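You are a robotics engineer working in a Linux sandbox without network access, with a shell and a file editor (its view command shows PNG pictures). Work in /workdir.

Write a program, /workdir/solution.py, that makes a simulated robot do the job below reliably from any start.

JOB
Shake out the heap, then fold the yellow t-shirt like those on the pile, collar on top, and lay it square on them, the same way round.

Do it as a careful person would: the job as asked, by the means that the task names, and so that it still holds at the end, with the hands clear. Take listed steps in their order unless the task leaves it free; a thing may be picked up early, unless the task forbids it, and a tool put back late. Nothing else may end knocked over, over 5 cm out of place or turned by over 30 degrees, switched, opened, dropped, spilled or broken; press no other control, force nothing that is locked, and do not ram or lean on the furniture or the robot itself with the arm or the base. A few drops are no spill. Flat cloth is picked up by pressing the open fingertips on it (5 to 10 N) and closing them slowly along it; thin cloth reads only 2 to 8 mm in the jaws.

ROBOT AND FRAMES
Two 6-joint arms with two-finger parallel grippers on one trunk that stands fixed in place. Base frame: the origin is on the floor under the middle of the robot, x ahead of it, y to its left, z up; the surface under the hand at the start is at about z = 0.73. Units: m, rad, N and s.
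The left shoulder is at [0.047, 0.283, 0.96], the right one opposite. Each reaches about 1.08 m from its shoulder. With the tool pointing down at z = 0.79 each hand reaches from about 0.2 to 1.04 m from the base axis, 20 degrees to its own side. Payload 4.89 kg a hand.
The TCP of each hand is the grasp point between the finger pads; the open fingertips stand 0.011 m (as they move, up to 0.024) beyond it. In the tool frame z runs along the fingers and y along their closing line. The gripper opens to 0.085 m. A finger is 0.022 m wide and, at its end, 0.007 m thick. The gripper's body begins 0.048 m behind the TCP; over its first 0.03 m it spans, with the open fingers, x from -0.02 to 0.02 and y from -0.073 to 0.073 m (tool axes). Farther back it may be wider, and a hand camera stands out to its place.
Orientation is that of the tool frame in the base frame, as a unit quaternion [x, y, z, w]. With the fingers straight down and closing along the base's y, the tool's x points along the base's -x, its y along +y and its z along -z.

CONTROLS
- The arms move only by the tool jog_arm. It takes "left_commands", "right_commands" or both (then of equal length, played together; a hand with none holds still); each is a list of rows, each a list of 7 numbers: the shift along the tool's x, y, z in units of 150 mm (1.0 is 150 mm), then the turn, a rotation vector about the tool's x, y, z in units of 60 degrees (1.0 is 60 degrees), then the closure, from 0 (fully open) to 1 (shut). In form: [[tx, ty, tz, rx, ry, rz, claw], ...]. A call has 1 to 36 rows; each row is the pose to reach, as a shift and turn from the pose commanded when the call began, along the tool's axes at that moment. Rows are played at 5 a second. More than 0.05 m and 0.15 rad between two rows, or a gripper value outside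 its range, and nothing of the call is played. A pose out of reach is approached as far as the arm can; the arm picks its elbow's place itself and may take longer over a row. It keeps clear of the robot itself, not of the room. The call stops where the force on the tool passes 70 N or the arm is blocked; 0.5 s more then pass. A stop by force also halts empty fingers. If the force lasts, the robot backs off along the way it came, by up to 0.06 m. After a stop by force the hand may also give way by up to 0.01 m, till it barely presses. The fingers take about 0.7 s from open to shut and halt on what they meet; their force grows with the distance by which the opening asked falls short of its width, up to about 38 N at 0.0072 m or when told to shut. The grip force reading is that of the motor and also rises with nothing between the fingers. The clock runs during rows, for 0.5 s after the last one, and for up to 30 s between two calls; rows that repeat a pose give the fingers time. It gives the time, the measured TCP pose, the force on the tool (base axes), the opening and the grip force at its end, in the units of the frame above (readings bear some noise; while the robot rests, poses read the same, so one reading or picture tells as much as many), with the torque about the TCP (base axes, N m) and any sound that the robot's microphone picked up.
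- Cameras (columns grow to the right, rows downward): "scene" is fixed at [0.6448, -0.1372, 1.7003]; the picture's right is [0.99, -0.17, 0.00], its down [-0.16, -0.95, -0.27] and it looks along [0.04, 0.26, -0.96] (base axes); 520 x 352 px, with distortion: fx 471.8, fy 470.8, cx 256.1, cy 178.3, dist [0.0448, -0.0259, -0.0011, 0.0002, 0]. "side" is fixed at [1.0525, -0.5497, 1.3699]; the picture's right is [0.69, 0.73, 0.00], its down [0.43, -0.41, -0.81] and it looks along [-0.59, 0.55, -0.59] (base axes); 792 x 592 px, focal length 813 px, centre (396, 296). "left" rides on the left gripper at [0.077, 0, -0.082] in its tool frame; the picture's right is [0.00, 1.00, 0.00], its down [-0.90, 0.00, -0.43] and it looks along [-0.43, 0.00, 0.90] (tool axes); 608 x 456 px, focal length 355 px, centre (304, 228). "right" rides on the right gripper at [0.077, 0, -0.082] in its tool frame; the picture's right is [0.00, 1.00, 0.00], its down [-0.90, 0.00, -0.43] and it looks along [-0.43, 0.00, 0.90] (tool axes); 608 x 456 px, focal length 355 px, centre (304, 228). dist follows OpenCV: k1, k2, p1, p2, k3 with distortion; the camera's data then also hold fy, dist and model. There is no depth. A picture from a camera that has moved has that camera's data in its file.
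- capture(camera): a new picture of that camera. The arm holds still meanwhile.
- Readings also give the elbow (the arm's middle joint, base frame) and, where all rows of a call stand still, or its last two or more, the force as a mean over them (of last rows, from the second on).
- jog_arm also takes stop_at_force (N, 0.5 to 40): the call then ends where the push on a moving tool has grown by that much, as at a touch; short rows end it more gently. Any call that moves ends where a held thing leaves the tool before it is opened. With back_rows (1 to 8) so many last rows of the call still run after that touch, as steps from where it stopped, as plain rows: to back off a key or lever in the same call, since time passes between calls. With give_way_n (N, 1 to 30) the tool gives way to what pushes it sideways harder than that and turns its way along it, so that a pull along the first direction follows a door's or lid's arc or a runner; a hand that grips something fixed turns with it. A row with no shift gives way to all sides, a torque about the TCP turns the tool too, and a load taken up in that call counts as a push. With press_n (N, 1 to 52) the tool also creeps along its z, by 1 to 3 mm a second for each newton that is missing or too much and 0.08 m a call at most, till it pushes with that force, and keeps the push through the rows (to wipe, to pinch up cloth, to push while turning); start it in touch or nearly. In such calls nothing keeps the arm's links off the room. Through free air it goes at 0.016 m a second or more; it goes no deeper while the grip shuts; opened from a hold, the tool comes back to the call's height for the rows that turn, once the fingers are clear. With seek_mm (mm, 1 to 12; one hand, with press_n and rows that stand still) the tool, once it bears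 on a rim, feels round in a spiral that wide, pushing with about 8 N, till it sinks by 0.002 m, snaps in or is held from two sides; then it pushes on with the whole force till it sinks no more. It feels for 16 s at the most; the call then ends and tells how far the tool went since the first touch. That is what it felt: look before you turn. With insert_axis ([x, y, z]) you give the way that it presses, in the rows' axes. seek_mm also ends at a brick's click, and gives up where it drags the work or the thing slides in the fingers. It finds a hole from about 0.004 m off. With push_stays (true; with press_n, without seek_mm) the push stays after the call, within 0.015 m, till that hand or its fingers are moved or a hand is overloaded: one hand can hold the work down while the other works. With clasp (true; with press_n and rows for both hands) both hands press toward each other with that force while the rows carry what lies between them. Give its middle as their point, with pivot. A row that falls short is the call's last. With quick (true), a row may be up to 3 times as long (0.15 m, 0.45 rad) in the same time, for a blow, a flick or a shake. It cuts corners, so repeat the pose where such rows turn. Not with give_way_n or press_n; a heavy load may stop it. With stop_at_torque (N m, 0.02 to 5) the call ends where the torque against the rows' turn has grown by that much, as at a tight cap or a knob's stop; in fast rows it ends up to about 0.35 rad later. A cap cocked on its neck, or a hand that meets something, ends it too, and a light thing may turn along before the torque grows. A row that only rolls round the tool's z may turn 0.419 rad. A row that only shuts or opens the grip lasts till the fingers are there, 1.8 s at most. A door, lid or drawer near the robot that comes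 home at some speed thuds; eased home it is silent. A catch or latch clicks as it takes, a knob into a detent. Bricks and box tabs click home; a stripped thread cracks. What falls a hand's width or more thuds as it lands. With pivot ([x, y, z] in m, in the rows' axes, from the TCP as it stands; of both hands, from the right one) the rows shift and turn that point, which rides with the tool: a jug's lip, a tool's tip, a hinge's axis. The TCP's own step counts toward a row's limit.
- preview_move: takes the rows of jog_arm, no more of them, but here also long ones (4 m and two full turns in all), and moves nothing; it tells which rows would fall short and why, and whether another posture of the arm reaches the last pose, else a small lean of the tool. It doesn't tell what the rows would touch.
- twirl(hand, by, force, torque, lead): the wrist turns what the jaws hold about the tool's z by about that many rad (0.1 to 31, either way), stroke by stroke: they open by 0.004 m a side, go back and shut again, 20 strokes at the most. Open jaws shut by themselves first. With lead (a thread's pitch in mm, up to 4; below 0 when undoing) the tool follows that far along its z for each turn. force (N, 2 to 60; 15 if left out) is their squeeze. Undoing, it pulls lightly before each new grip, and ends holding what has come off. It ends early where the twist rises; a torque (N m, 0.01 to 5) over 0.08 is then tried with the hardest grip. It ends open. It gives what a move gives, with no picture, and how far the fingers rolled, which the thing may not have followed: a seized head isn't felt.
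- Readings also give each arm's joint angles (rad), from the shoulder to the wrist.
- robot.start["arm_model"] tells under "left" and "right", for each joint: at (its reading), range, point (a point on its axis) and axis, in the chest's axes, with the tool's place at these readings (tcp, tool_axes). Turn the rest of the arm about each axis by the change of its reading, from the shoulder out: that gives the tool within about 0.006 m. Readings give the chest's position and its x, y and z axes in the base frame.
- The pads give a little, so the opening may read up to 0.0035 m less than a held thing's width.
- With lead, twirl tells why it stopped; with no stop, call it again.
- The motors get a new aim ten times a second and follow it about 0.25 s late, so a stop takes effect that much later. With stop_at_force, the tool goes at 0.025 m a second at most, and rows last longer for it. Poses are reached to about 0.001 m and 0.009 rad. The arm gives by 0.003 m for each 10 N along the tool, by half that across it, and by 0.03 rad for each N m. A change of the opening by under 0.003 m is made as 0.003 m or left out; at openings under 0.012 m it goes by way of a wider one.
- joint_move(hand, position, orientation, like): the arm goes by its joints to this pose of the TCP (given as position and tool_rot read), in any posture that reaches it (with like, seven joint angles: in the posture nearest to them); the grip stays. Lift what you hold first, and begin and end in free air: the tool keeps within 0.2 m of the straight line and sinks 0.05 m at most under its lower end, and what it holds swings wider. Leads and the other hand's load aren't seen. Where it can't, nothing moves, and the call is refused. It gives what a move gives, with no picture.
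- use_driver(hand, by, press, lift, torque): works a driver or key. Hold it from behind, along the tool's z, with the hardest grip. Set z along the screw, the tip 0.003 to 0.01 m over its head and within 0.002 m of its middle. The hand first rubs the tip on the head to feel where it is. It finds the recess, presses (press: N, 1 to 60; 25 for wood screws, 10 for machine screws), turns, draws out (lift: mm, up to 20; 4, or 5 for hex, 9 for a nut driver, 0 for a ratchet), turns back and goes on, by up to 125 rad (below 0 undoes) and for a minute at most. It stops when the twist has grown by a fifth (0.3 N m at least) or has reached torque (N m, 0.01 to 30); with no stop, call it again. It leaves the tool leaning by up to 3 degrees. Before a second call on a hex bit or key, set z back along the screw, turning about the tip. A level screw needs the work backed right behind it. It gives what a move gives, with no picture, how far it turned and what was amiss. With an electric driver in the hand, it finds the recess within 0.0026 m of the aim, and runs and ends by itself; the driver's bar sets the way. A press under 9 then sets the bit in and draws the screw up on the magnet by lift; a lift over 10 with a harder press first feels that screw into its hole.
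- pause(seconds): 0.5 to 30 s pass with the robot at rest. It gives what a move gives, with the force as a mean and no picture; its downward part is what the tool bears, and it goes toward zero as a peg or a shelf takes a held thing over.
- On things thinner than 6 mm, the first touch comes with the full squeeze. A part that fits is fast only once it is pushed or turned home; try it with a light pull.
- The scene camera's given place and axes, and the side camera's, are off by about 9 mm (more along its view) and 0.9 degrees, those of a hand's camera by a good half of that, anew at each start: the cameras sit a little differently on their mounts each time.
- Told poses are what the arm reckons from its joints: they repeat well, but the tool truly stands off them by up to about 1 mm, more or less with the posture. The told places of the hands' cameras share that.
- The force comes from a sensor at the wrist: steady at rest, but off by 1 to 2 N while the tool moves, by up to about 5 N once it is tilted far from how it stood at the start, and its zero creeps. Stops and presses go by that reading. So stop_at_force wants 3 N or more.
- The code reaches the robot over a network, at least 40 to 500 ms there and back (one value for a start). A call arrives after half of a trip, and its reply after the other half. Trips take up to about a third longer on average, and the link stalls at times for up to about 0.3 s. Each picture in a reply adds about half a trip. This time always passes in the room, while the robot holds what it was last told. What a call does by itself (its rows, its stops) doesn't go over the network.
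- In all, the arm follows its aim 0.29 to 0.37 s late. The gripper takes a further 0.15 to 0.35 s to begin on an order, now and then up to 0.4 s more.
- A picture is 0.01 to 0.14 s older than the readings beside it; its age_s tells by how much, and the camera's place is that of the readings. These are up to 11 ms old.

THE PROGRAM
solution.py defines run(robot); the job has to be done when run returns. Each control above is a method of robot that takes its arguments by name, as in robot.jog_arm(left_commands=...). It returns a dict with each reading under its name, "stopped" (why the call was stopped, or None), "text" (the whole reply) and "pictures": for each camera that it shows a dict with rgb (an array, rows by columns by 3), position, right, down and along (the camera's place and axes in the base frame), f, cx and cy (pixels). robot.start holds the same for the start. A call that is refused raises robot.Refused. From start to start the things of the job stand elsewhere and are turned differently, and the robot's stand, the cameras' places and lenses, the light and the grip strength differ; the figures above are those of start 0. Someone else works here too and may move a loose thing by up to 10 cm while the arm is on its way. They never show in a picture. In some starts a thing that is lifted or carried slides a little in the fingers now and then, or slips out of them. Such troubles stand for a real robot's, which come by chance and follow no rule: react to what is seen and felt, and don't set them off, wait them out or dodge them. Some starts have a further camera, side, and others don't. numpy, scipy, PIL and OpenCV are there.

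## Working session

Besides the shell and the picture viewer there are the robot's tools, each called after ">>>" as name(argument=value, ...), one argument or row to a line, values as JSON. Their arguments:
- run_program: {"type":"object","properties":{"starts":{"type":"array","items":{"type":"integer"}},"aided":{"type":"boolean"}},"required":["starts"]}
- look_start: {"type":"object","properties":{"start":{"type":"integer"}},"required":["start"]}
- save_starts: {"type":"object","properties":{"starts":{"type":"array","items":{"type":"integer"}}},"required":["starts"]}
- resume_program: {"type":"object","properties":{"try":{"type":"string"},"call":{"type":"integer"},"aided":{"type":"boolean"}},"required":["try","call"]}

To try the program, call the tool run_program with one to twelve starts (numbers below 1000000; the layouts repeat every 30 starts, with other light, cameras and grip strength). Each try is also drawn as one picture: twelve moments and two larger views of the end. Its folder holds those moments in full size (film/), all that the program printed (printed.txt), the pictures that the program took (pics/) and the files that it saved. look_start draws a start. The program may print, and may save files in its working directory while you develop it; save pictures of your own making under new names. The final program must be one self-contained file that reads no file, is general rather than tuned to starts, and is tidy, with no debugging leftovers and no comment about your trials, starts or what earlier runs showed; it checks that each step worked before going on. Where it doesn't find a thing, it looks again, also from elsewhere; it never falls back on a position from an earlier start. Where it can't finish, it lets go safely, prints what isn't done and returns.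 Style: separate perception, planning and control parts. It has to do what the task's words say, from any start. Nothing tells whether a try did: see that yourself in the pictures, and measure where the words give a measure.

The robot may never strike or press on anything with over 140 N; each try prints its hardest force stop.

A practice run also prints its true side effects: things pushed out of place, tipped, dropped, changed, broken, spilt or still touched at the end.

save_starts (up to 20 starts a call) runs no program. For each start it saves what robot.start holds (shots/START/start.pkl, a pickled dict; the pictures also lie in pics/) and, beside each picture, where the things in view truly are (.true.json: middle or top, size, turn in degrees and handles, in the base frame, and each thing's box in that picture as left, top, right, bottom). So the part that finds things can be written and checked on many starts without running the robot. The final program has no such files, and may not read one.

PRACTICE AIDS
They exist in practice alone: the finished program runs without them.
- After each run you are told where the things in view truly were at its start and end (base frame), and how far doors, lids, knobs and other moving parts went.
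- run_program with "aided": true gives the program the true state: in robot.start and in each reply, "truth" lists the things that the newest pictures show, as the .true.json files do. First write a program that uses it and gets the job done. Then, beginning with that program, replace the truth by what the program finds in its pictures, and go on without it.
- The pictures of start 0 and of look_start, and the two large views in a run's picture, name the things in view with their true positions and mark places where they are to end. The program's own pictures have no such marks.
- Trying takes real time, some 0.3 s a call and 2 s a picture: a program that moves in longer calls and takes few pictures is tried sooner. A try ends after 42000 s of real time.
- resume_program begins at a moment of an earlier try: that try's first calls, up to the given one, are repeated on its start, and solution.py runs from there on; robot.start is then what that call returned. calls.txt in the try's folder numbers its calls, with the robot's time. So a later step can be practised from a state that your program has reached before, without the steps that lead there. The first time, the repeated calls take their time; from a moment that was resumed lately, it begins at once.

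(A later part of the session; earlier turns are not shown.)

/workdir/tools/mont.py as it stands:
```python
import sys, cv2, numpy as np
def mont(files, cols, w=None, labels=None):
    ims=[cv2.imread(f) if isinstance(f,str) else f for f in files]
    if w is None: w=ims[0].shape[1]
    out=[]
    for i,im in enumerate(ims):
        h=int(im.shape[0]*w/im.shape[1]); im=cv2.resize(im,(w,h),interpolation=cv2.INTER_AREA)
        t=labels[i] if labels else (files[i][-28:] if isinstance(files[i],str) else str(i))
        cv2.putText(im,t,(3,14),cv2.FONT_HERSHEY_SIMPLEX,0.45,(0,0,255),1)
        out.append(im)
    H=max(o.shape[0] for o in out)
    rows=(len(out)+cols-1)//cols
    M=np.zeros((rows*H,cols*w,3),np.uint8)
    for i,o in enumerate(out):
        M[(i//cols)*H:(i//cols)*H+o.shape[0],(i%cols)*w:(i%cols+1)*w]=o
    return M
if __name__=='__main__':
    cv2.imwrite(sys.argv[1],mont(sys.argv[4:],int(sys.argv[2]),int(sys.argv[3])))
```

View /workdir/tmp/scene.png

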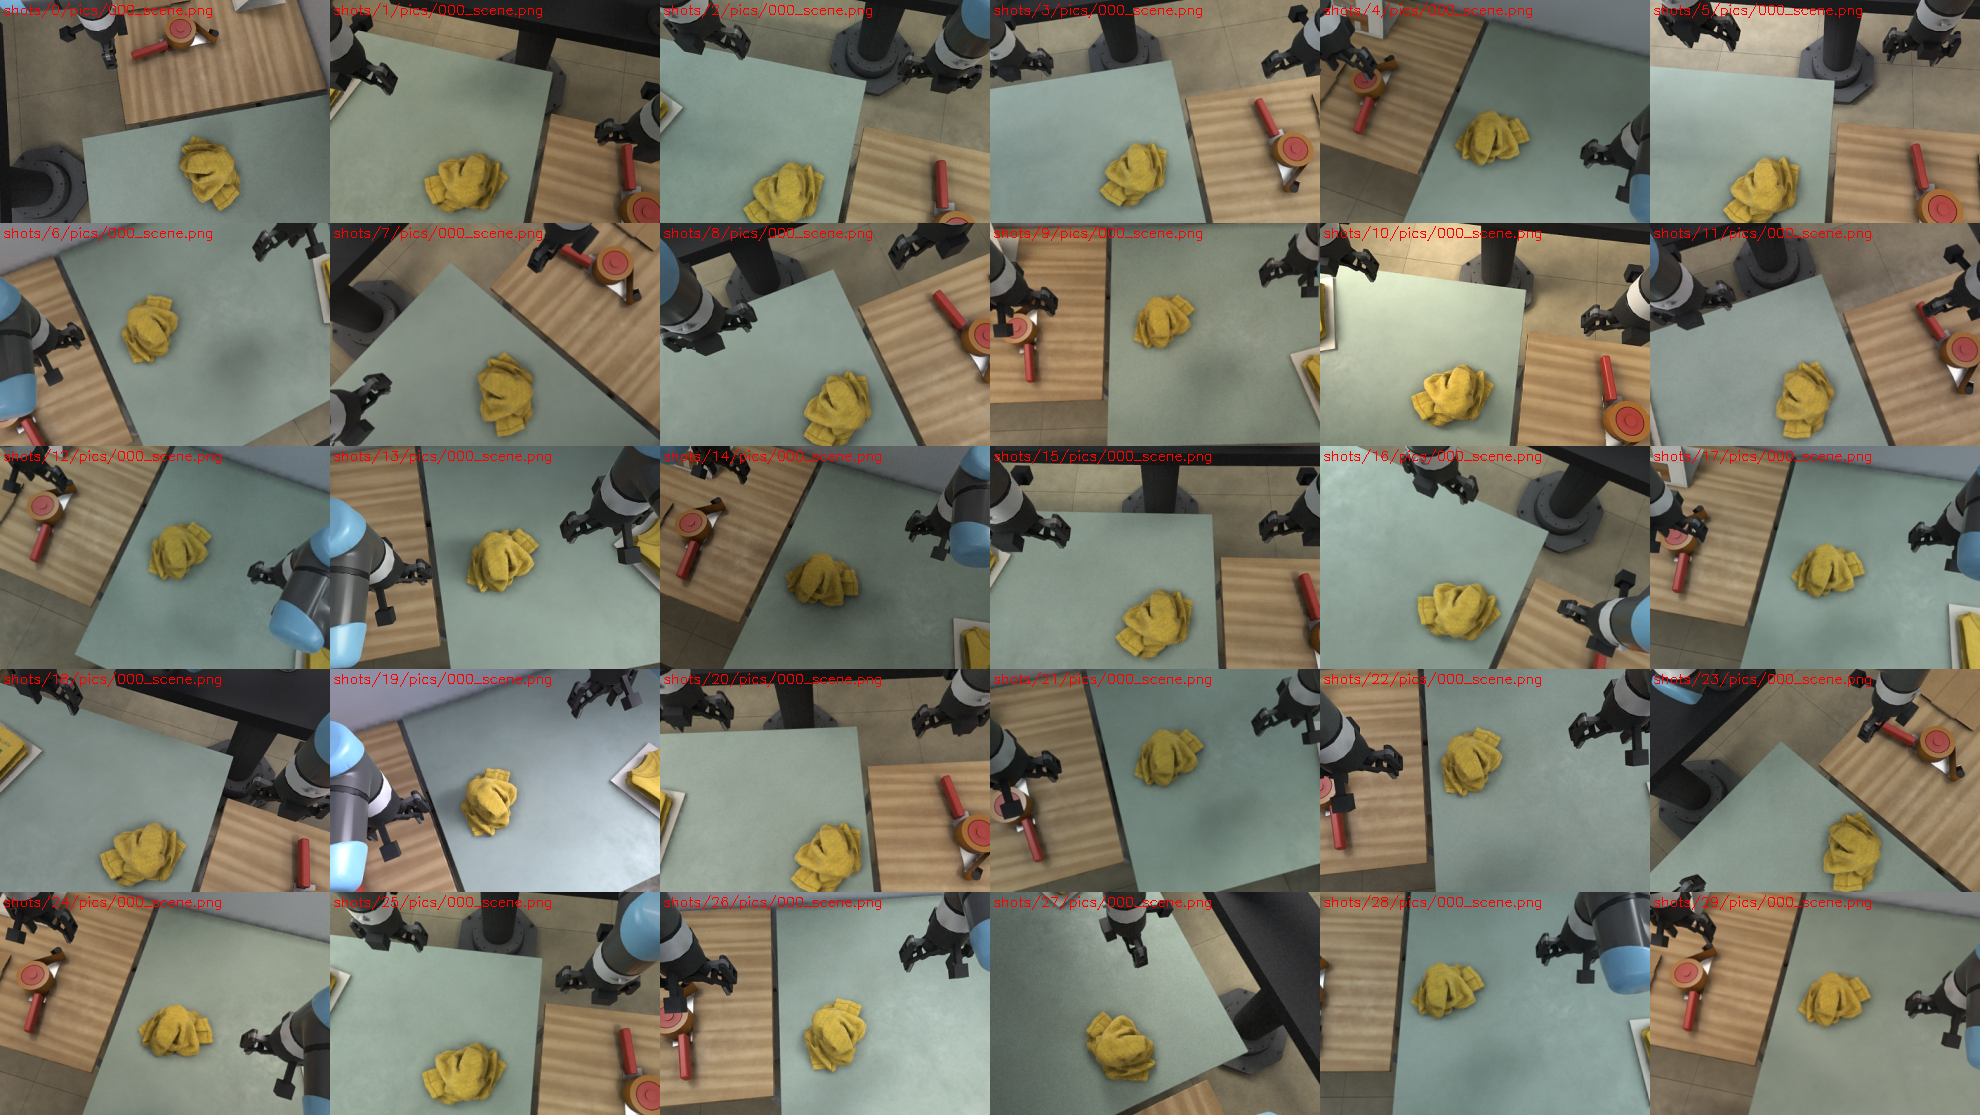

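View /workdir/tmp/right.png

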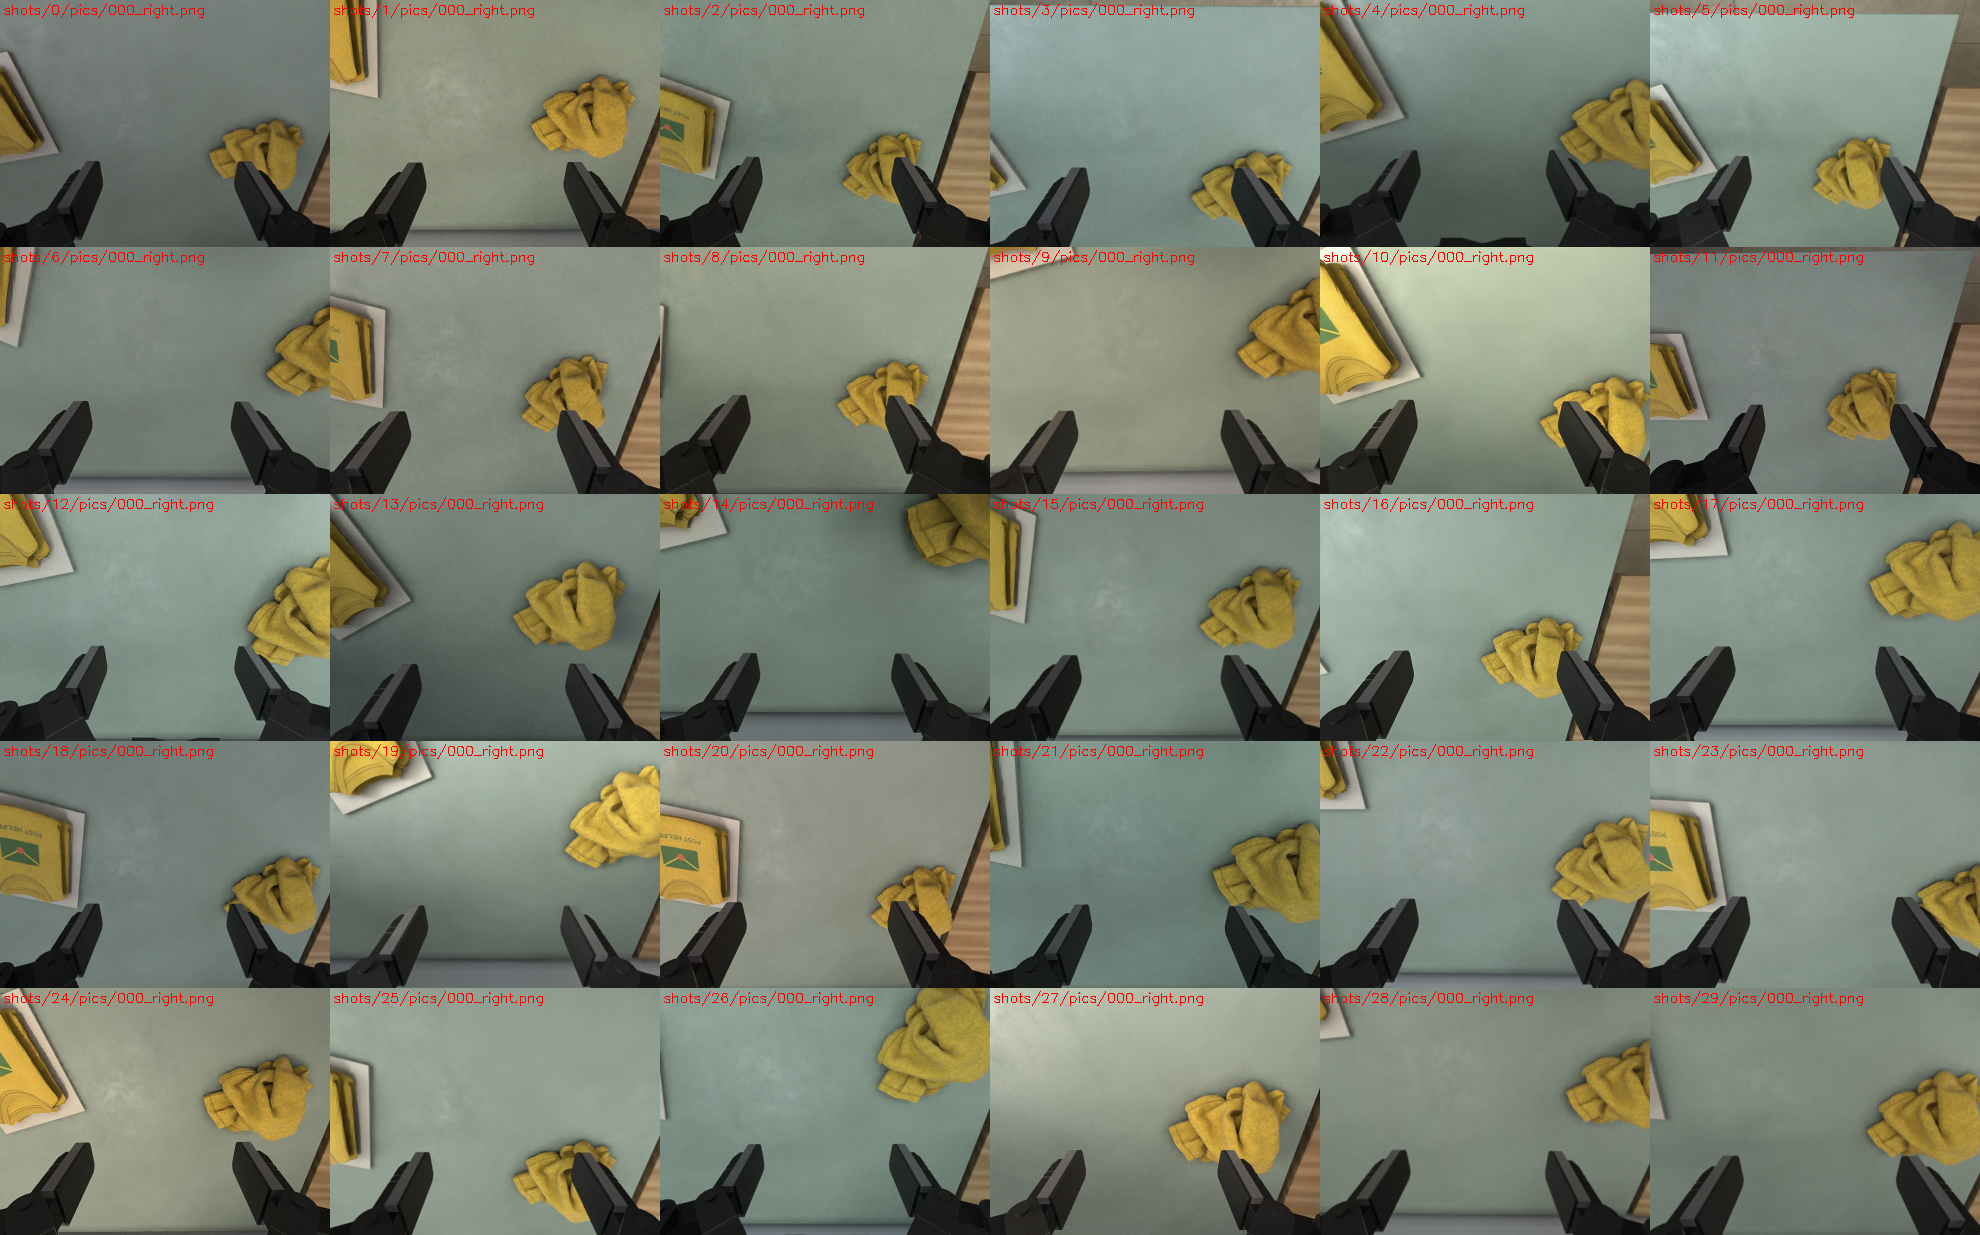

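```bash
cd /workdir; python3 - <<'E'
import json,pickle,glob,numpy as np
for i in range(30):
    th={}
    for f in glob.glob(f'shots/{i}/pics/*.true.json'):
        for t in json.load(open(f))['things']: th.setdefault(t['name']+str(t['centre'][2]),t)
    t=[v for k,v in th.items() if k.startswith('yellow')][0]
    c=np.array(t['centre']); n=np.array(t['neck'])-c
    print(i,'neck ang %.1f'%np.degrees(np.arctan2(n[1],n[0])),np.round(np.hypot(*n[:2]),3),t['top_z'],t['lies_open'],[np.round(np.hypot(*(np.array(o)-c)[:2]),3) for o in t['own_corners']])
    if i in (4,6,9,10,12,18):
        for k,v in th.items():
            if 'folded' in k or 'board' in k: print('    ',v)
E
```

```text
0 neck ang -36.6 0.087 0.841 0.2 [np.float64(0.079), np.float64(0.008), np.float64(0.11), np.float64(0.095)]
1 neck ang -28.9 0.087 0.841 0.2 [np.float64(0.079), np.float64(0.007), np.float64(0.111), np.float64(0.094)]
2 neck ang -9.2 0.087 0.841 0.2 [np.float64(0.079), np.float64(0.008), np.float64(0.111), np.float64(0.094)]
3 neck ang -23.0 0.087 0.841 0.21 [np.float64(0.079), np.float64(0.007), np.float64(0.111), np.float64(0.094)]
4 neck ang -21.6 0.087 0.841 0.21 [np.float64(0.079), np.float64(0.008), np.float64(0.111), np.float64(0.094)]
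     {'name': 'folded yellow t-shirt', 'centre': [0.624, -0.648, 0.769], 'size': [0.189, 0.229, 0.021], 'yaw': -71.0, 'tilt': 0, 'foot_top_z': [0.759, 0.779], 'box': [0, 140, 78, 253]}
     {'name': 'folded yellow t-shirt', 'centre': [0.628, -0.641, 0.748], 'size': [0.189, 0.229, 0.021], 'yaw': -74.0, 'tilt': 0, 'foot_top_z': [0.738, 0.759], 'box': [0, 166, 85, 268]}
     {'name': 'pile board', 'centre': [0.628, -0.642, 0.734], 'size': [0.22, 0.26, 0.008], 'yaw': -72.0, 'tilt': 0, 'foot_top_z': [0.73, 0.738], 'box': [0, 162, 112, 296]}
5 neck ang -8.6 0.087 0.841 0.21 [np.float64(0.079), np.float64(0.008), np.float64(0.111), np.float64(0.094)]
6 neck ang -10.0 0.086 0.841 0.21 [np.float64(0.079), np.float64(0.008), np.float64(0.111), np.float64(0.094)]
     {'name': 'folded yellow t-shirt', 'centre': [0.522, -0.766, 0.769], 'size': [0.189, 0.229, 0.021], 'yaw': -115.0, 'tilt': 0, 'foot_top_z': [0.759, 0.779]}
7 neck ang -7.3 0.087 0.841 0.2 [np.float64(0.079), np.float64(0.009), np.float64(0.11), np.float64(0.095)]
8 neck ang -24.5 0.087 0.841 0.2 [np.float64(0.079), np.float64(0.008), np.float64(0.111), np.float64(0.094)]
9 neck ang -17.4 0.087 0.841 0.21 [np.float64(0.079), np.float64(0.007), np.float64(0.111), np.float64(0.095)]
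     {'name': 'folded yellow t-shirt', 'centre': [0.478, -0.686, 0.769], 'size': [0.189, 0.229, 0.021], 'yaw': -75.0, 'tilt': 0, 'foot_top_z': [0.759, 0.779], 'box': [170, 115, 333, 208]}
10 neck ang -27.5 0.087 0.841 0.21 [np.float64(0.079), np.float64(0.008), np.float64(0.11), np.float64(0.095)]
     {'name': 'folded yellow t-shirt', 'centre': [0.605, -0.593, 0.769], 'size': [0.189, 0.229, 0.021], 'yaw': -70.0, 'tilt': 0, 'foot_top_z': [0.759, 0.779]}
     {'name': 'folded yellow t-shirt', 'centre': [0.608, -0.585, 0.748], 'size': [0.189, 0.229, 0.021], 'yaw': -72.0, 'tilt': 0, 'foot_top_z': [0.738, 0.759]}
     {'name': 'pile board', 'centre': [0.608, -0.587, 0.734], 'size': [0.22, 0.26, 0.008], 'yaw': -71.0, 'tilt': 0, 'foot_top_z': [0.73, 0.738]}
11 neck ang 0.7 0.087 0.841 0.2 [np.float64(0.078), np.float64(0.007), np.float64(0.11), np.float64(0.095)]
12 neck ang 8.6 0.087 0.841 0.2 [np.float64(0.08), np.float64(0.008), np.float64(0.111), np.float64(0.094)]
     {'name': 'folded yellow t-shirt', 'centre': [0.535, -0.664, 0.769], 'size': [0.189, 0.229, 0.021], 'yaw': -78.0, 'tilt': 0, 'foot_top_z': [0.759, 0.779]}
     {'name': 'folded yellow t-shirt', 'centre': [0.539, -0.657, 0.748], 'size': [0.189, 0.229, 0.021], 'yaw': -81.0, 'tilt': 0, 'foot_top_z': [0.738, 0.759]}
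     {'name': 'pile board', 'centre': [0.539, -0.659, 0.734], 'size': [0.22, 0.26, 0.008], 'yaw': -79.0, 'tilt': 0, 'foot_top_z': [0.73, 0.738]}
13 neck ang -27.5 0.087 0.841 0.2 [np.float64(0.079), np.float64(0.008), np.float64(0.111), np.float64(0.094)]
14 neck ang -39.8 0.086 0.841 0.2 [np.float64(0.079), np.float64(0.008), np.float64(0.11), np.float64(0.095)]
15 neck ang -17.4 0.087 0.841 0.2 [np.float64(0.079), np.float64(0.007), np.float64(0.111), np.float64(0.095)]
16 neck ang -30.4 0.087 0.841 0.21 [np.float64(0.079), np.float64(0.008), np.float64(0.11), np.float64(0.095)]
17 neck ang -30.4 0.087 0.841 0.2 [np.float64(0.079), np.float64(0.008), np.float64(0.11), np.float64(0.094)]
18 neck ang -16.8 0.087 0.841 0.21 [np.float64(0.079), np.float64(0.008), np.float64(0.11), np.float64(0.095)]
     {'name': 'folded yellow t-shirt', 'centre': [0.594, -0.812, 0.769], 'size': [0.189, 0.229, 0.021], 'yaw': -104.0, 'tilt': 0, 'foot_top_z': [0.759, 0.779]}
     {'name': 'folded yellow t-shirt', 'centre': [0.6, -0.807, 0.748], 'size': [0.189, 0.229, 0.021], 'yaw': -106.0, 'tilt': 0, 'foot_top_z': [0.738, 0.759]}
19 neck ang -3.9 0.087 0.841 0.2 [np.float64(0.079), np.float64(0.007), np.float64(0.111), np.float64(0.094)]
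20 neck ang -12.1 0.086 0.841 0.21 [np.float64(0.079), np.float64(0.008), np.float64(0.11), np.float64(0.095)]
21 neck ang -35.7 0.087 0.841 0.2 [np.float64(0.08), np.float64(0.008), np.float64(0.111), np.float64(0.094)]
22 neck ang -3.3 0.087 0.841 0.21 [np.float64(0.08), np.float64(0.007), np.float64(0.11), np.float64(0.094)]
23 neck ang -24.5 0.087 0.841 0.21 [np.float64(0.078), np.float64(0.008), np.float64(0.111), np.float64(0.093)]
24 neck ang -37.9 0.086 0.841 0.2 [np.float64(0.079), np.float64(0.008), np.float64(0.11), np.float64(0.095)]
25 neck ang -32.2 0.086 0.841 0.21 [np.float64(0.079), np.float64(0.008), np.float64(0.11), np.float64(0.095)]
26 neck ang 4.7 0.086 0.841 0.21 [np.float64(0.079), np.float64(0.008), np.float64(0.11), np.float64(0.095)]
27 neck ang -35.2 0.087 0.841 0.2 [np.float64(0.079), np.float64(0.008), np.float64(0.111), np.float64(0.094)]
28 neck ang -31.0 0.087 0.841 0.2 [np.float64(0.079), np.float64(0.008), np.float64(0.11), np.float64(0.094)]
29 neck ang -22.4 0.087 0.841 0.2 [np.float64(0.079), np.float64(0.007), np.float64(0.11), np.float64(0.094)]
```

View /workdir/tmp/side.png

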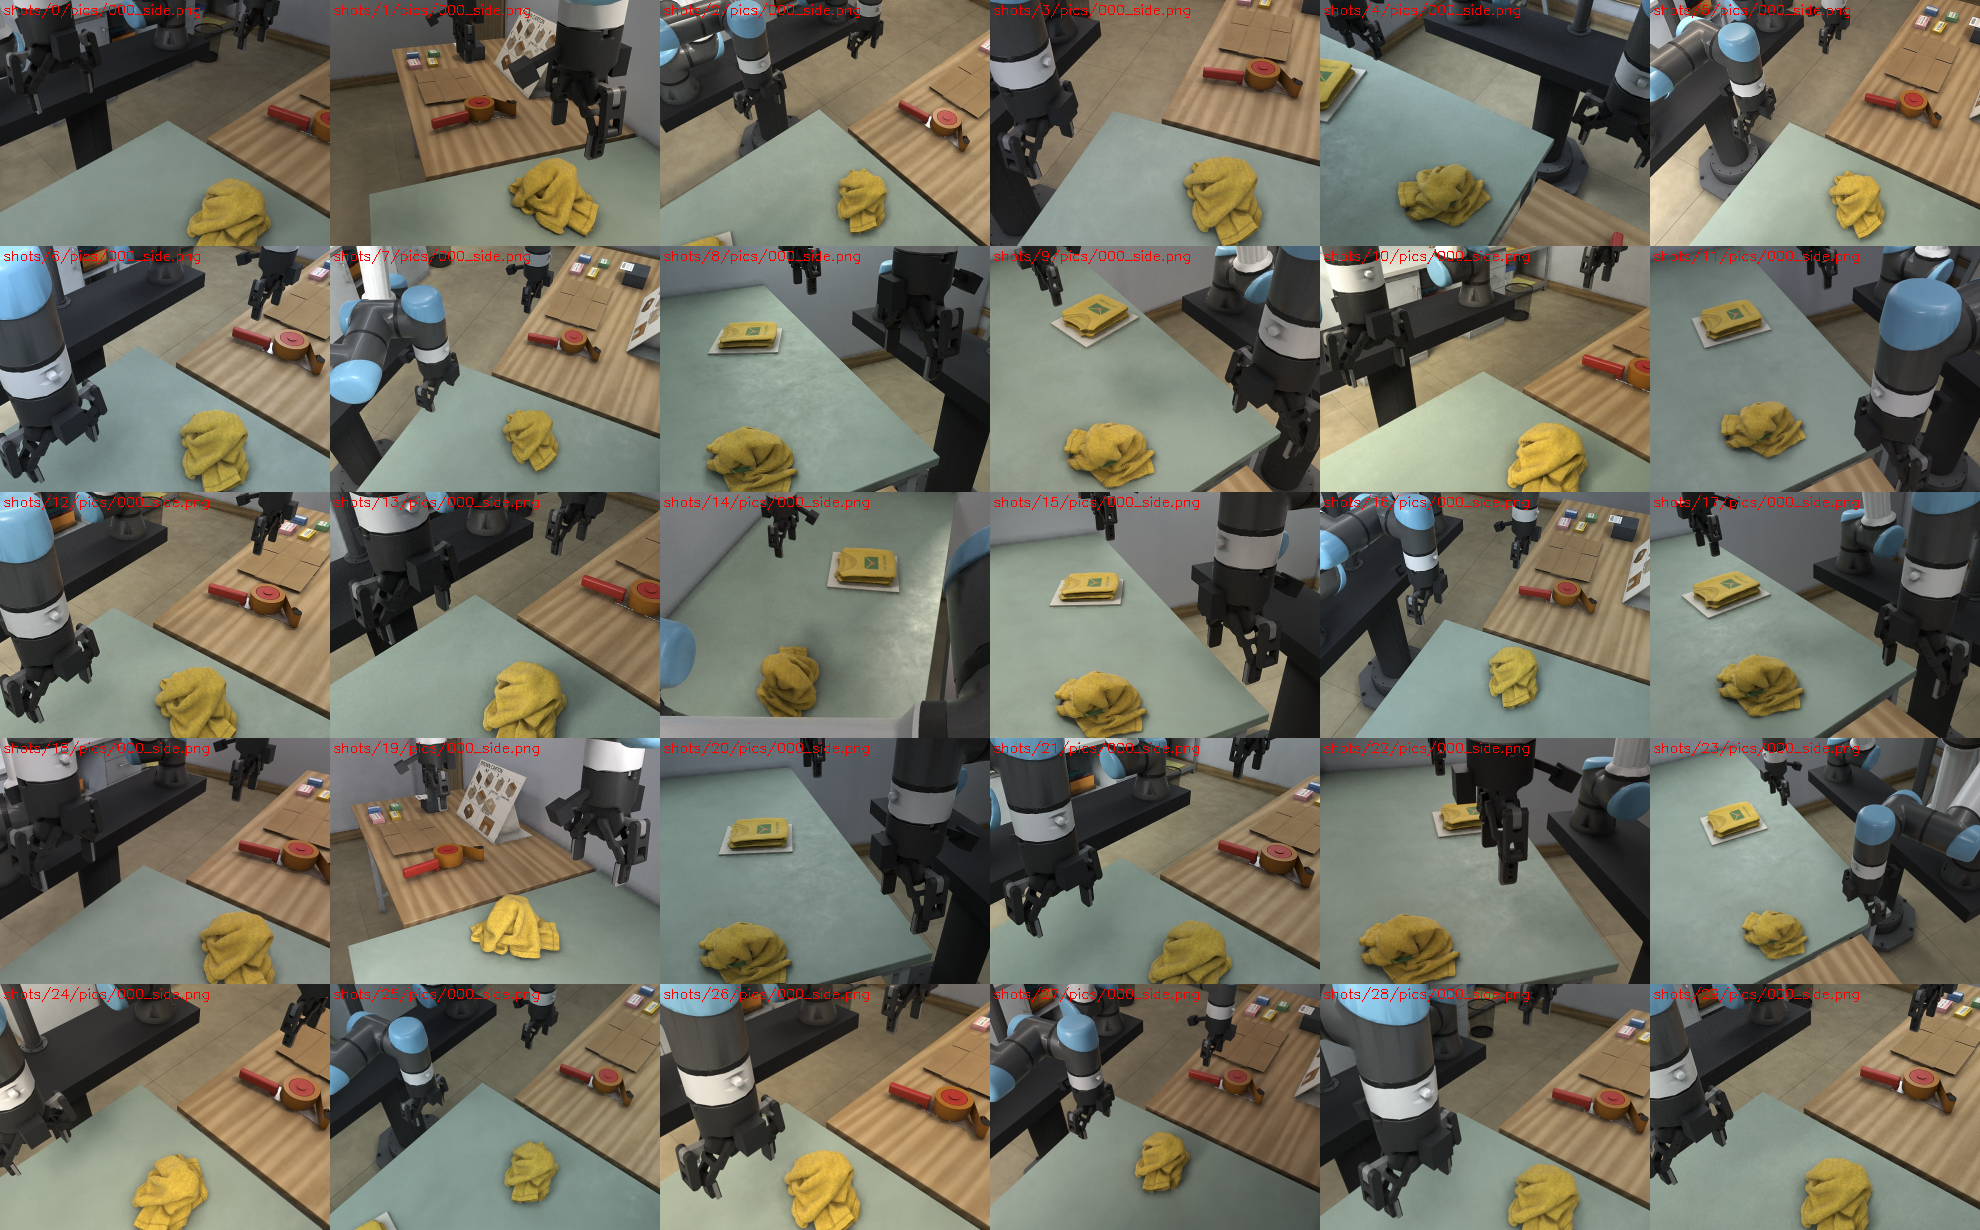

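```bash
cd /workdir; mkdir -p dev; cat > dev/base.py <<'E'
import math, time, pickle, os
import cv2
import numpy as np
from scipy.spatial.transform import Rotation as Rot, Slerp

SIDES = ("left", "right")
DOWN = np.diag([-1.0, 1.0, -1.0])

def rotz(a):
    return Rot.from_rotvec([0, 0, a]).as_matrix()

def tool(yaw=0.0, lean=0.0, toward=None):
    """Fingers down, turned by yaw, then leaning so that they point toward a compass angle."""
    R = rotz(yaw) @ DOWN
    if lean:
        toward = yaw if toward is None else toward
        R = Rot.from_rotvec(lean * np.array([math.sin(toward), -math.cos(toward), 0])).as_matrix() @ R
    return R

class Arms:
    def __init__(self, robot):
        self.robot = robot
        self.last = robot.start
        self.claw = {s: (0.0 if robot.start[s + "_opening"] > 0.08 else 1.0 if robot.start[s + "_opening"] < 0.02 else 1-robot.start[s + "_opening"]/0.085) for s in SIDES}
        self.n = 0
        self.log = []

    def pos(self, s):
        return np.array(self.last[s + "_position"], float)

    def rot(self, s):
        return Rot.from_quat(self.last[s + "_tool_rot"]).as_matrix()

    def force(self, s):
        return np.array(self.last[s + "_contact_force"], float)

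    def opening(self, s):
        return self.last[s + "_opening"]

    def play(self, tracks, **kw):
        """tracks: side -> list of (pos, rot, claw), one per row."""
        n = max(len(t) for t in tracks.values())
        tracks = {s: list(t) + [t[-1]] * (n - len(t)) for s, t in tracks.items()}
        for i in range(0, n, 36):
            args = {}
            for s, t in tracks.items():
                p0, R0 = self.pos(s), self.rot(s)
                args[s + "_commands"] = [
                    [*(R0.T @ (p - p0) / 0.15), *(Rot.from_matrix(R0.T @ R).as_rotvec() / (math.pi / 3)), c]
                    for p, R, c in t[i:i + 36]]
                args[s + "_commands"] = [[float(v) for v in r] for r in args[s + "_commands"]]
                self.claw[s] = t[i:i + 36][-1][2]
            t0 = time.time()
            self.last = self.robot.jog_arm(**args, **kw)
            self.note("jog %d rows %.1fs" % (len(args[s + "_commands"]), time.time() - t0))
            if self.last["stopped"]:
                return False
        return True

    def note(self, what):
        r = self.last
        print("%.1f %s" % (r["clock"], what), *[
            "%s p%s f%s o%.4f" % (s[0], np.round(self.pos(s), 3), np.round(self.force(s), 1), self.opening(s)) for s in SIDES],
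            r["stopped"] or "", list(r.get("pictures", {})))

    def lines(self, goals, step=0.045, turn=0.14, start=None):
        frm = {s: (start[s] if start else (self.pos(s), self.rot(s), self.claw[s])) for s in goals}
        to = {s: tuple(frm[s][k] if k >= len(g) or g[k] is None else g[k] for k in range(3)) for s, g in goals.items()}
        n = 1
        for s in goals:
            n = max(n, math.ceil(np.linalg.norm(np.array(to[s][0]) - frm[s][0]) / step),
                    math.ceil(Rot.from_matrix(frm[s][1].T @ to[s][1]).magnitude() / turn))
        out = {}
        for s in goals:
            w = Rot.from_matrix(frm[s][1].T @ to[s][1]).as_rotvec()
            out[s] = [(frm[s][0] + (np.array(to[s][0]) - frm[s][0]) * k / n,
                       frm[s][1] @ Rot.from_rotvec(w * k / n).as_matrix(), to[s][2]) for k in range(1, n + 1)]
        return out

    def go(self, step=0.045, turn=0.14, hold=0, opts={}, **goals):
        tr = self.lines(goals, step, turn)
        return self.play({s: t + [t[-1]] * hold for s, t in tr.items()}, **opts)

    def look(self, cam, name=None):
        t0 = time.time()
        r = self.robot.capture(camera=cam)
        pic = r["pictures"][cam]
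        self.n += 1
        print("capture", cam, name, "%.1fs" % (time.time() - t0))
        with open("%02d_%s_%s.pkl" % (self.n, cam, name), "wb") as f:
            pickle.dump({"pic": pic, "truth": r.get("truth"), "state": {k: v for k, v in self.last.items() if k != "pictures"}}, f)
        if r.get("truth"):
            for t in r["truth"]["things"] if isinstance(r["truth"], dict) else r["truth"]:
                if t["name"].startswith("yellow"):
                    print("   ", t)
        return pic
E
cat > dev/e1.py <<'E'

def run(robot):
    a = Arms(robot)
    print(os.getcwd(), robot.start.get("truth"))
    a.go(right=([0.65, -0.45, 1.30], tool(0, -0.44)), left=([0.62, 0.10, 1.30], tool(0, -0.44)))
    print(a.last["text"])
    a.look("right", "high"); a.look("left", "high")
    a.go(right=([0.72, -0.72, 1.02], tool(0, -0.44)), left=([0.80, -0.05, 1.00], tool(0, -0.44)))
    print(a.last["text"])
    a.look("right", "pile"); a.look("left", "heap")
    a.go(right=([0.55, -0.45, 1.30], tool(0, 0.4)), left=([0.55, 0.2, 1.30], tool(0, 0.4)))
    a.look("right", "wall"); a.look("left", "wall")
E
cat dev/base.py dev/e1.py > solution.py
```

```text
(no output)
```

>>> run_program(
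  starts=[0],
  aided=true,
)

```text
start 0: the program ran to its end; ended at 11 s after 9 calls; force stops 0; side effects: none; picture: runs/004_start0/film.png
truly, at the start (base frame, m): yellow t-shirt middle [0.791, -0.098, 0.762], its own corners (two of the hem, then the upper outer ends) [[0.716, -0.073, 0.731], [0.786, -0.092, 0.731], [0.801, -0.208, 0.731], [0.769, -0.006, 0.731]], the middle of its top edge [0.861, -0.15, 0.735], 20% lying open; red tape gun middle [0.756, 0.374, 0.759], turned 10.0 degrees
truly, at the end (base frame, m): yellow t-shirt middle [0.791, -0.098, 0.762], its own corners (two of the hem, then the upper outer ends) [[0.716, -0.073, 0.731], [0.786, -0.092, 0.731], [0.801, -0.208, 0.731], [0.769, -0.006, 0.731]], the middle of its top edge [0.861, -0.15, 0.735], 20% lying open
0]
left_wrist_torque: [-0.12, -0.02, 0.01]
left_opening: 0.0853
left_finger_force: 0.1
left_joint angles: [0.265, 0.862, 0.0, 0.019, 0.52, 1.473, 0.244]
left_elbow: [0.37, 0.329, 1.2361]
left hand out of reach, approached as far as the arm can: row 2 (row 2: joint 3 at its end (1 is at the shoulder); short by 0.04 m and 0.017 rad)
right_position: [0.6591, -0.4998, 1.2166]
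right_tool_rot: [0.0, 0.98, 0.0, -0.199]
right_contact_force: [1.0, -0.9, 0.3]
right_wrist_torque: [0.1, 0.13, -0.02]
right_opening: 0.0853
right_finger_force: 0.1
right_joint angles: [-0.307, 0.588, 0.0, 0.553, 0.759, 1.689, -0.284]
right_elbow: [0.2869, -0.4849, 1.314]
left joints allow a turn about the tool's z of: [3.142, -2.793]
right joints allow a turn about the tool's z of: [3.316, -2.618]
chest position: [0.0, -0.0, 0.96]
chest axes: [[1.0, -0.0001, 0.0], [0.0001, 1.0, 0.0], [0.0, 0.0, 1.0]]
capture right pile 2.2s
    {'name': 'yellow t-shirt', 'centre': [0.791, -0.098, 0.762], 'corners': [[0.717, -0.013, 0.733], [0.792, -0.225, 0.738], [0.867, -0.175, 0.732], [0.762, 0.02, 0.733]], 'top_z': 0.841, 'own_corners': [[0.716, -0.073, 0.731], [0.786, -0.092, 0.731], [0.801, -0.208, 0.731], [0.769, -0.006, 0.731]], 'lies_open': 0.2, 'neck': [0.861, -0.15, 0.735]}
capture left heap 2.2s
    {'name': 'yellow t-shirt', 'centre': [0.791, -0.098, 0.762], 'corners': [[0.717, -0.013, 0.733], [0.792, -0.225, 0.738], [0.867, -0.175, 0.732], [0.762, 0.02, 0.733]], 'top_z': 0.841, 'own_corners': [[0.716, -0.073, 0.731], [0.786, -0.092, 0.731], [0.801, -0.208, 0.731], [0.769, -0.006, 0.731]], 'lies_open': 0.2, 'neck': [0.861, -0.15, 0.735]}
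9.2 jog 6 rows 6.0s l p[0.549 0.2   1.299] f[ 0.2  0.2 -0.6] o0.0853 r p[ 0.55  -0.449  1.3  ] f[-0.4  0.4 -0.2] o0.0853  []
capture right wall 1.9s
    {'name': 'yellow t-shirt', 'centre': [0.791, -0.098, 0.762], 'corners': [[0.717, -0.013, 0.733], [0.792, -0.225, 0.738], [0.867, -0.175, 0.732], [0.762, 0.02, 0.733]], 'top_z': 0.841, 'own_corners': [[0.716, -0.073, 0.731], [0.786, -0.092, 0.731], [0.801, -0.208, 0.731], [0.769, -0.006, 0.731]], 'lies_open': 0.2, 'neck': [0.861, -0.15, 0.735]}
capture left wall 2.0s
    {'name': 'yellow t-shirt', 'centre': [0.791, -0.098, 0.762], 'corners': [[0.717, -0.013, 0.733], [0.792, -0.225, 0.738], [0.867, -0.175, 0.732], [0.762, 0.02, 0.733]], 'top_z': 0.841, 'own_corners': [[0.716, -0.073, 0.731], [0.786, -0.092, 0.731], [0.801, -0.208, 0.731], [0.769, -0.006, 0.731]], 'lies_open': 0.2, 'neck': [0.861, -0.15, 0.735]}
```

```bash
cd /workdir; ls -R runs/004_start0 | head -60; grep -v "yellow t-shirt" runs/004_start0/printed.txt | head -70; cat runs/004_start0/calls.txt; cd runs/004_start0; python3 ../../tools/mont.py ../../tmp/a.png 3 608 pics/00[1-9]*.png
```

```text
runs/004_start0:
01_right_high.pkl
02_left_high.pkl
03_right_pile.pkl
04_left_heap.pkl
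05_right_wall.pkl
06_left_wall.pkl
calls.txt
film
film.png
pics
printed.txt
solution.py

runs/004_start0/film:
00_0s.png
01_0s.png
02_0s.png
03_5s.png
04_5s.png
05_5s.png
06_5s.png
07_5s.png
08_5s.png
09_11s.png
10_11s.png
11_11s.png

runs/004_start0/pics:
000_left.json
000_left.png
000_right.json
000_right.png
000_scene.json
000_scene.png
000_side.json
000_side.png
002_right.json
002_right.png
003_left.json
003_left.png
006_right.json
006_right.png
007_left.json
007_left.png
009_right.json
009_right.png
010_left.json
010_left.png
2.7 jog 8 rows 8.6s l p[0.611 0.121 1.255] f[-0.7  1.  -0.4] o0.0853 r p[ 0.642 -0.436  1.272] f[ 0.9 -1.  -0.1] o0.0853  []
clock: 2.7
left_position: [0.6111, 0.1206, 1.2548]
left_tool_rot: [0.001, 0.983, -0.001, -0.182]
left_contact_force: [-0.7, 1.0, -0.4]
left_wrist_torque: [-0.19, -0.05, 0.02]
left_opening: 0.0853
left_finger_force: 0.1
left_joint angles: [0.246, 0.778, 0.0, 0.093, 0.513, 1.482, 0.23]
left_elbow: [0.3468, 0.3402, 1.2629]
left hand out of reach, approached as far as the arm can: row 7 (row 7: joint 3 at its end (1 is at the shoulder); short by 0.01 m and 0.017 rad)
right_position: [0.6425, -0.4364, 1.2722]
right_tool_rot: [-0.001, 0.982, 0.002, -0.191]
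right_contact_force: [0.9, -1.0, -0.1]
right_wrist_torque: [0.1, 0.14, -0.02]
right_opening: 0.0853
right_finger_force: 0.0
right_joint angles: [-0.227, 0.623, 0.0, 0.326, 0.574, 1.651, -0.211]
right_elbow: [0.3028, -0.4691, 1.305]
left joints allow a turn about the tool's z of: [3.142, -2.793]
right joints allow a turn about the tool's z of: [3.142, -2.793]
chest position: [0.0001, -0.0001, 0.96]
chest axes: [[1.0, 0.0, 0.0], [0.0, 1.0, 0.0], [0.0, 0.0, 1.0]]
capture right high 2.8s
capture left high 1.8s
5.4 jog 9 rows 3.6s l p[0.63  0.102 1.225] f[-0.2  0.5  0. ] o0.0853 r p[ 0.659 -0.5    1.217] f[ 1.  -0.9  0.3] o0.0853  []
clock: 5.4
left_position: [0.6305, 0.1024, 1.2248]
left_tool_rot: [0.001, 0.982, -0.001, -0.186]
left_contact_force: [-0.2, 0.5, 0.0]
left_wrist_torque: [-0.12, -0.02, 0.01]
left_opening: 0.0853
left_finger_force: 0.1
left_joint angles: [0.265, 0.862, 0.0, 0.019, 0.52, 1.473, 0.244]
left_elbow: [0.37, 0.329, 1.2361]
left hand out of reach, approached as far as the arm can: row 2 (row 2: joint 3 at its end (1 is at the shoulder); short by 0.04 m and 0.017 rad)
right_position: [0.6591, -0.4998, 1.2166]
right_tool_rot: [0.0, 0.98, 0.0, -0.199]
right_contact_force: [1.0, -0.9, 0.3]
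right_wrist_torque: [0.1, 0.13, -0.02]
right_opening: 0.0853
right_finger_force: 0.1
right_joint angles: [-0.307, 0.588, 0.0, 0.553, 0.759, 1.689, -0.284]
right_elbow: [0.2869, -0.4849, 1.314]
left joints allow a turn about the tool's z of: [3.142, -2.793]
right joints allow a turn about the tool's z of: [3.316, -2.618]
chest position: [0.0, -0.0, 0.96]
chest axes: [[1.0, -0.0001, 0.0], [0.0001, 1.0, 0.0], [0.0, 0.0, 1.0]]
capture right pile 2.2s
capture left heap 2.2s
9.2 jog 6 rows 6.0s l p[0.549 0.2   1.299] f[ 0.2  0.2 -0.6] o0.0853 r p[ 0.55  -0.449  1.3  ] f[-0.4  0.4 -0.2] o0.0853  []
capture right wall 1.9s
capture left wall 2.0s
1 2.7 s jog_arm
2 3.1 s capture
3 3.7 s capture
4 5.4 s jog_arm
5 5.8 s capture
6 6.5 s capture
7 9.2 s jog_arm
8 9.7 s capture
9 10.4 s capture
```

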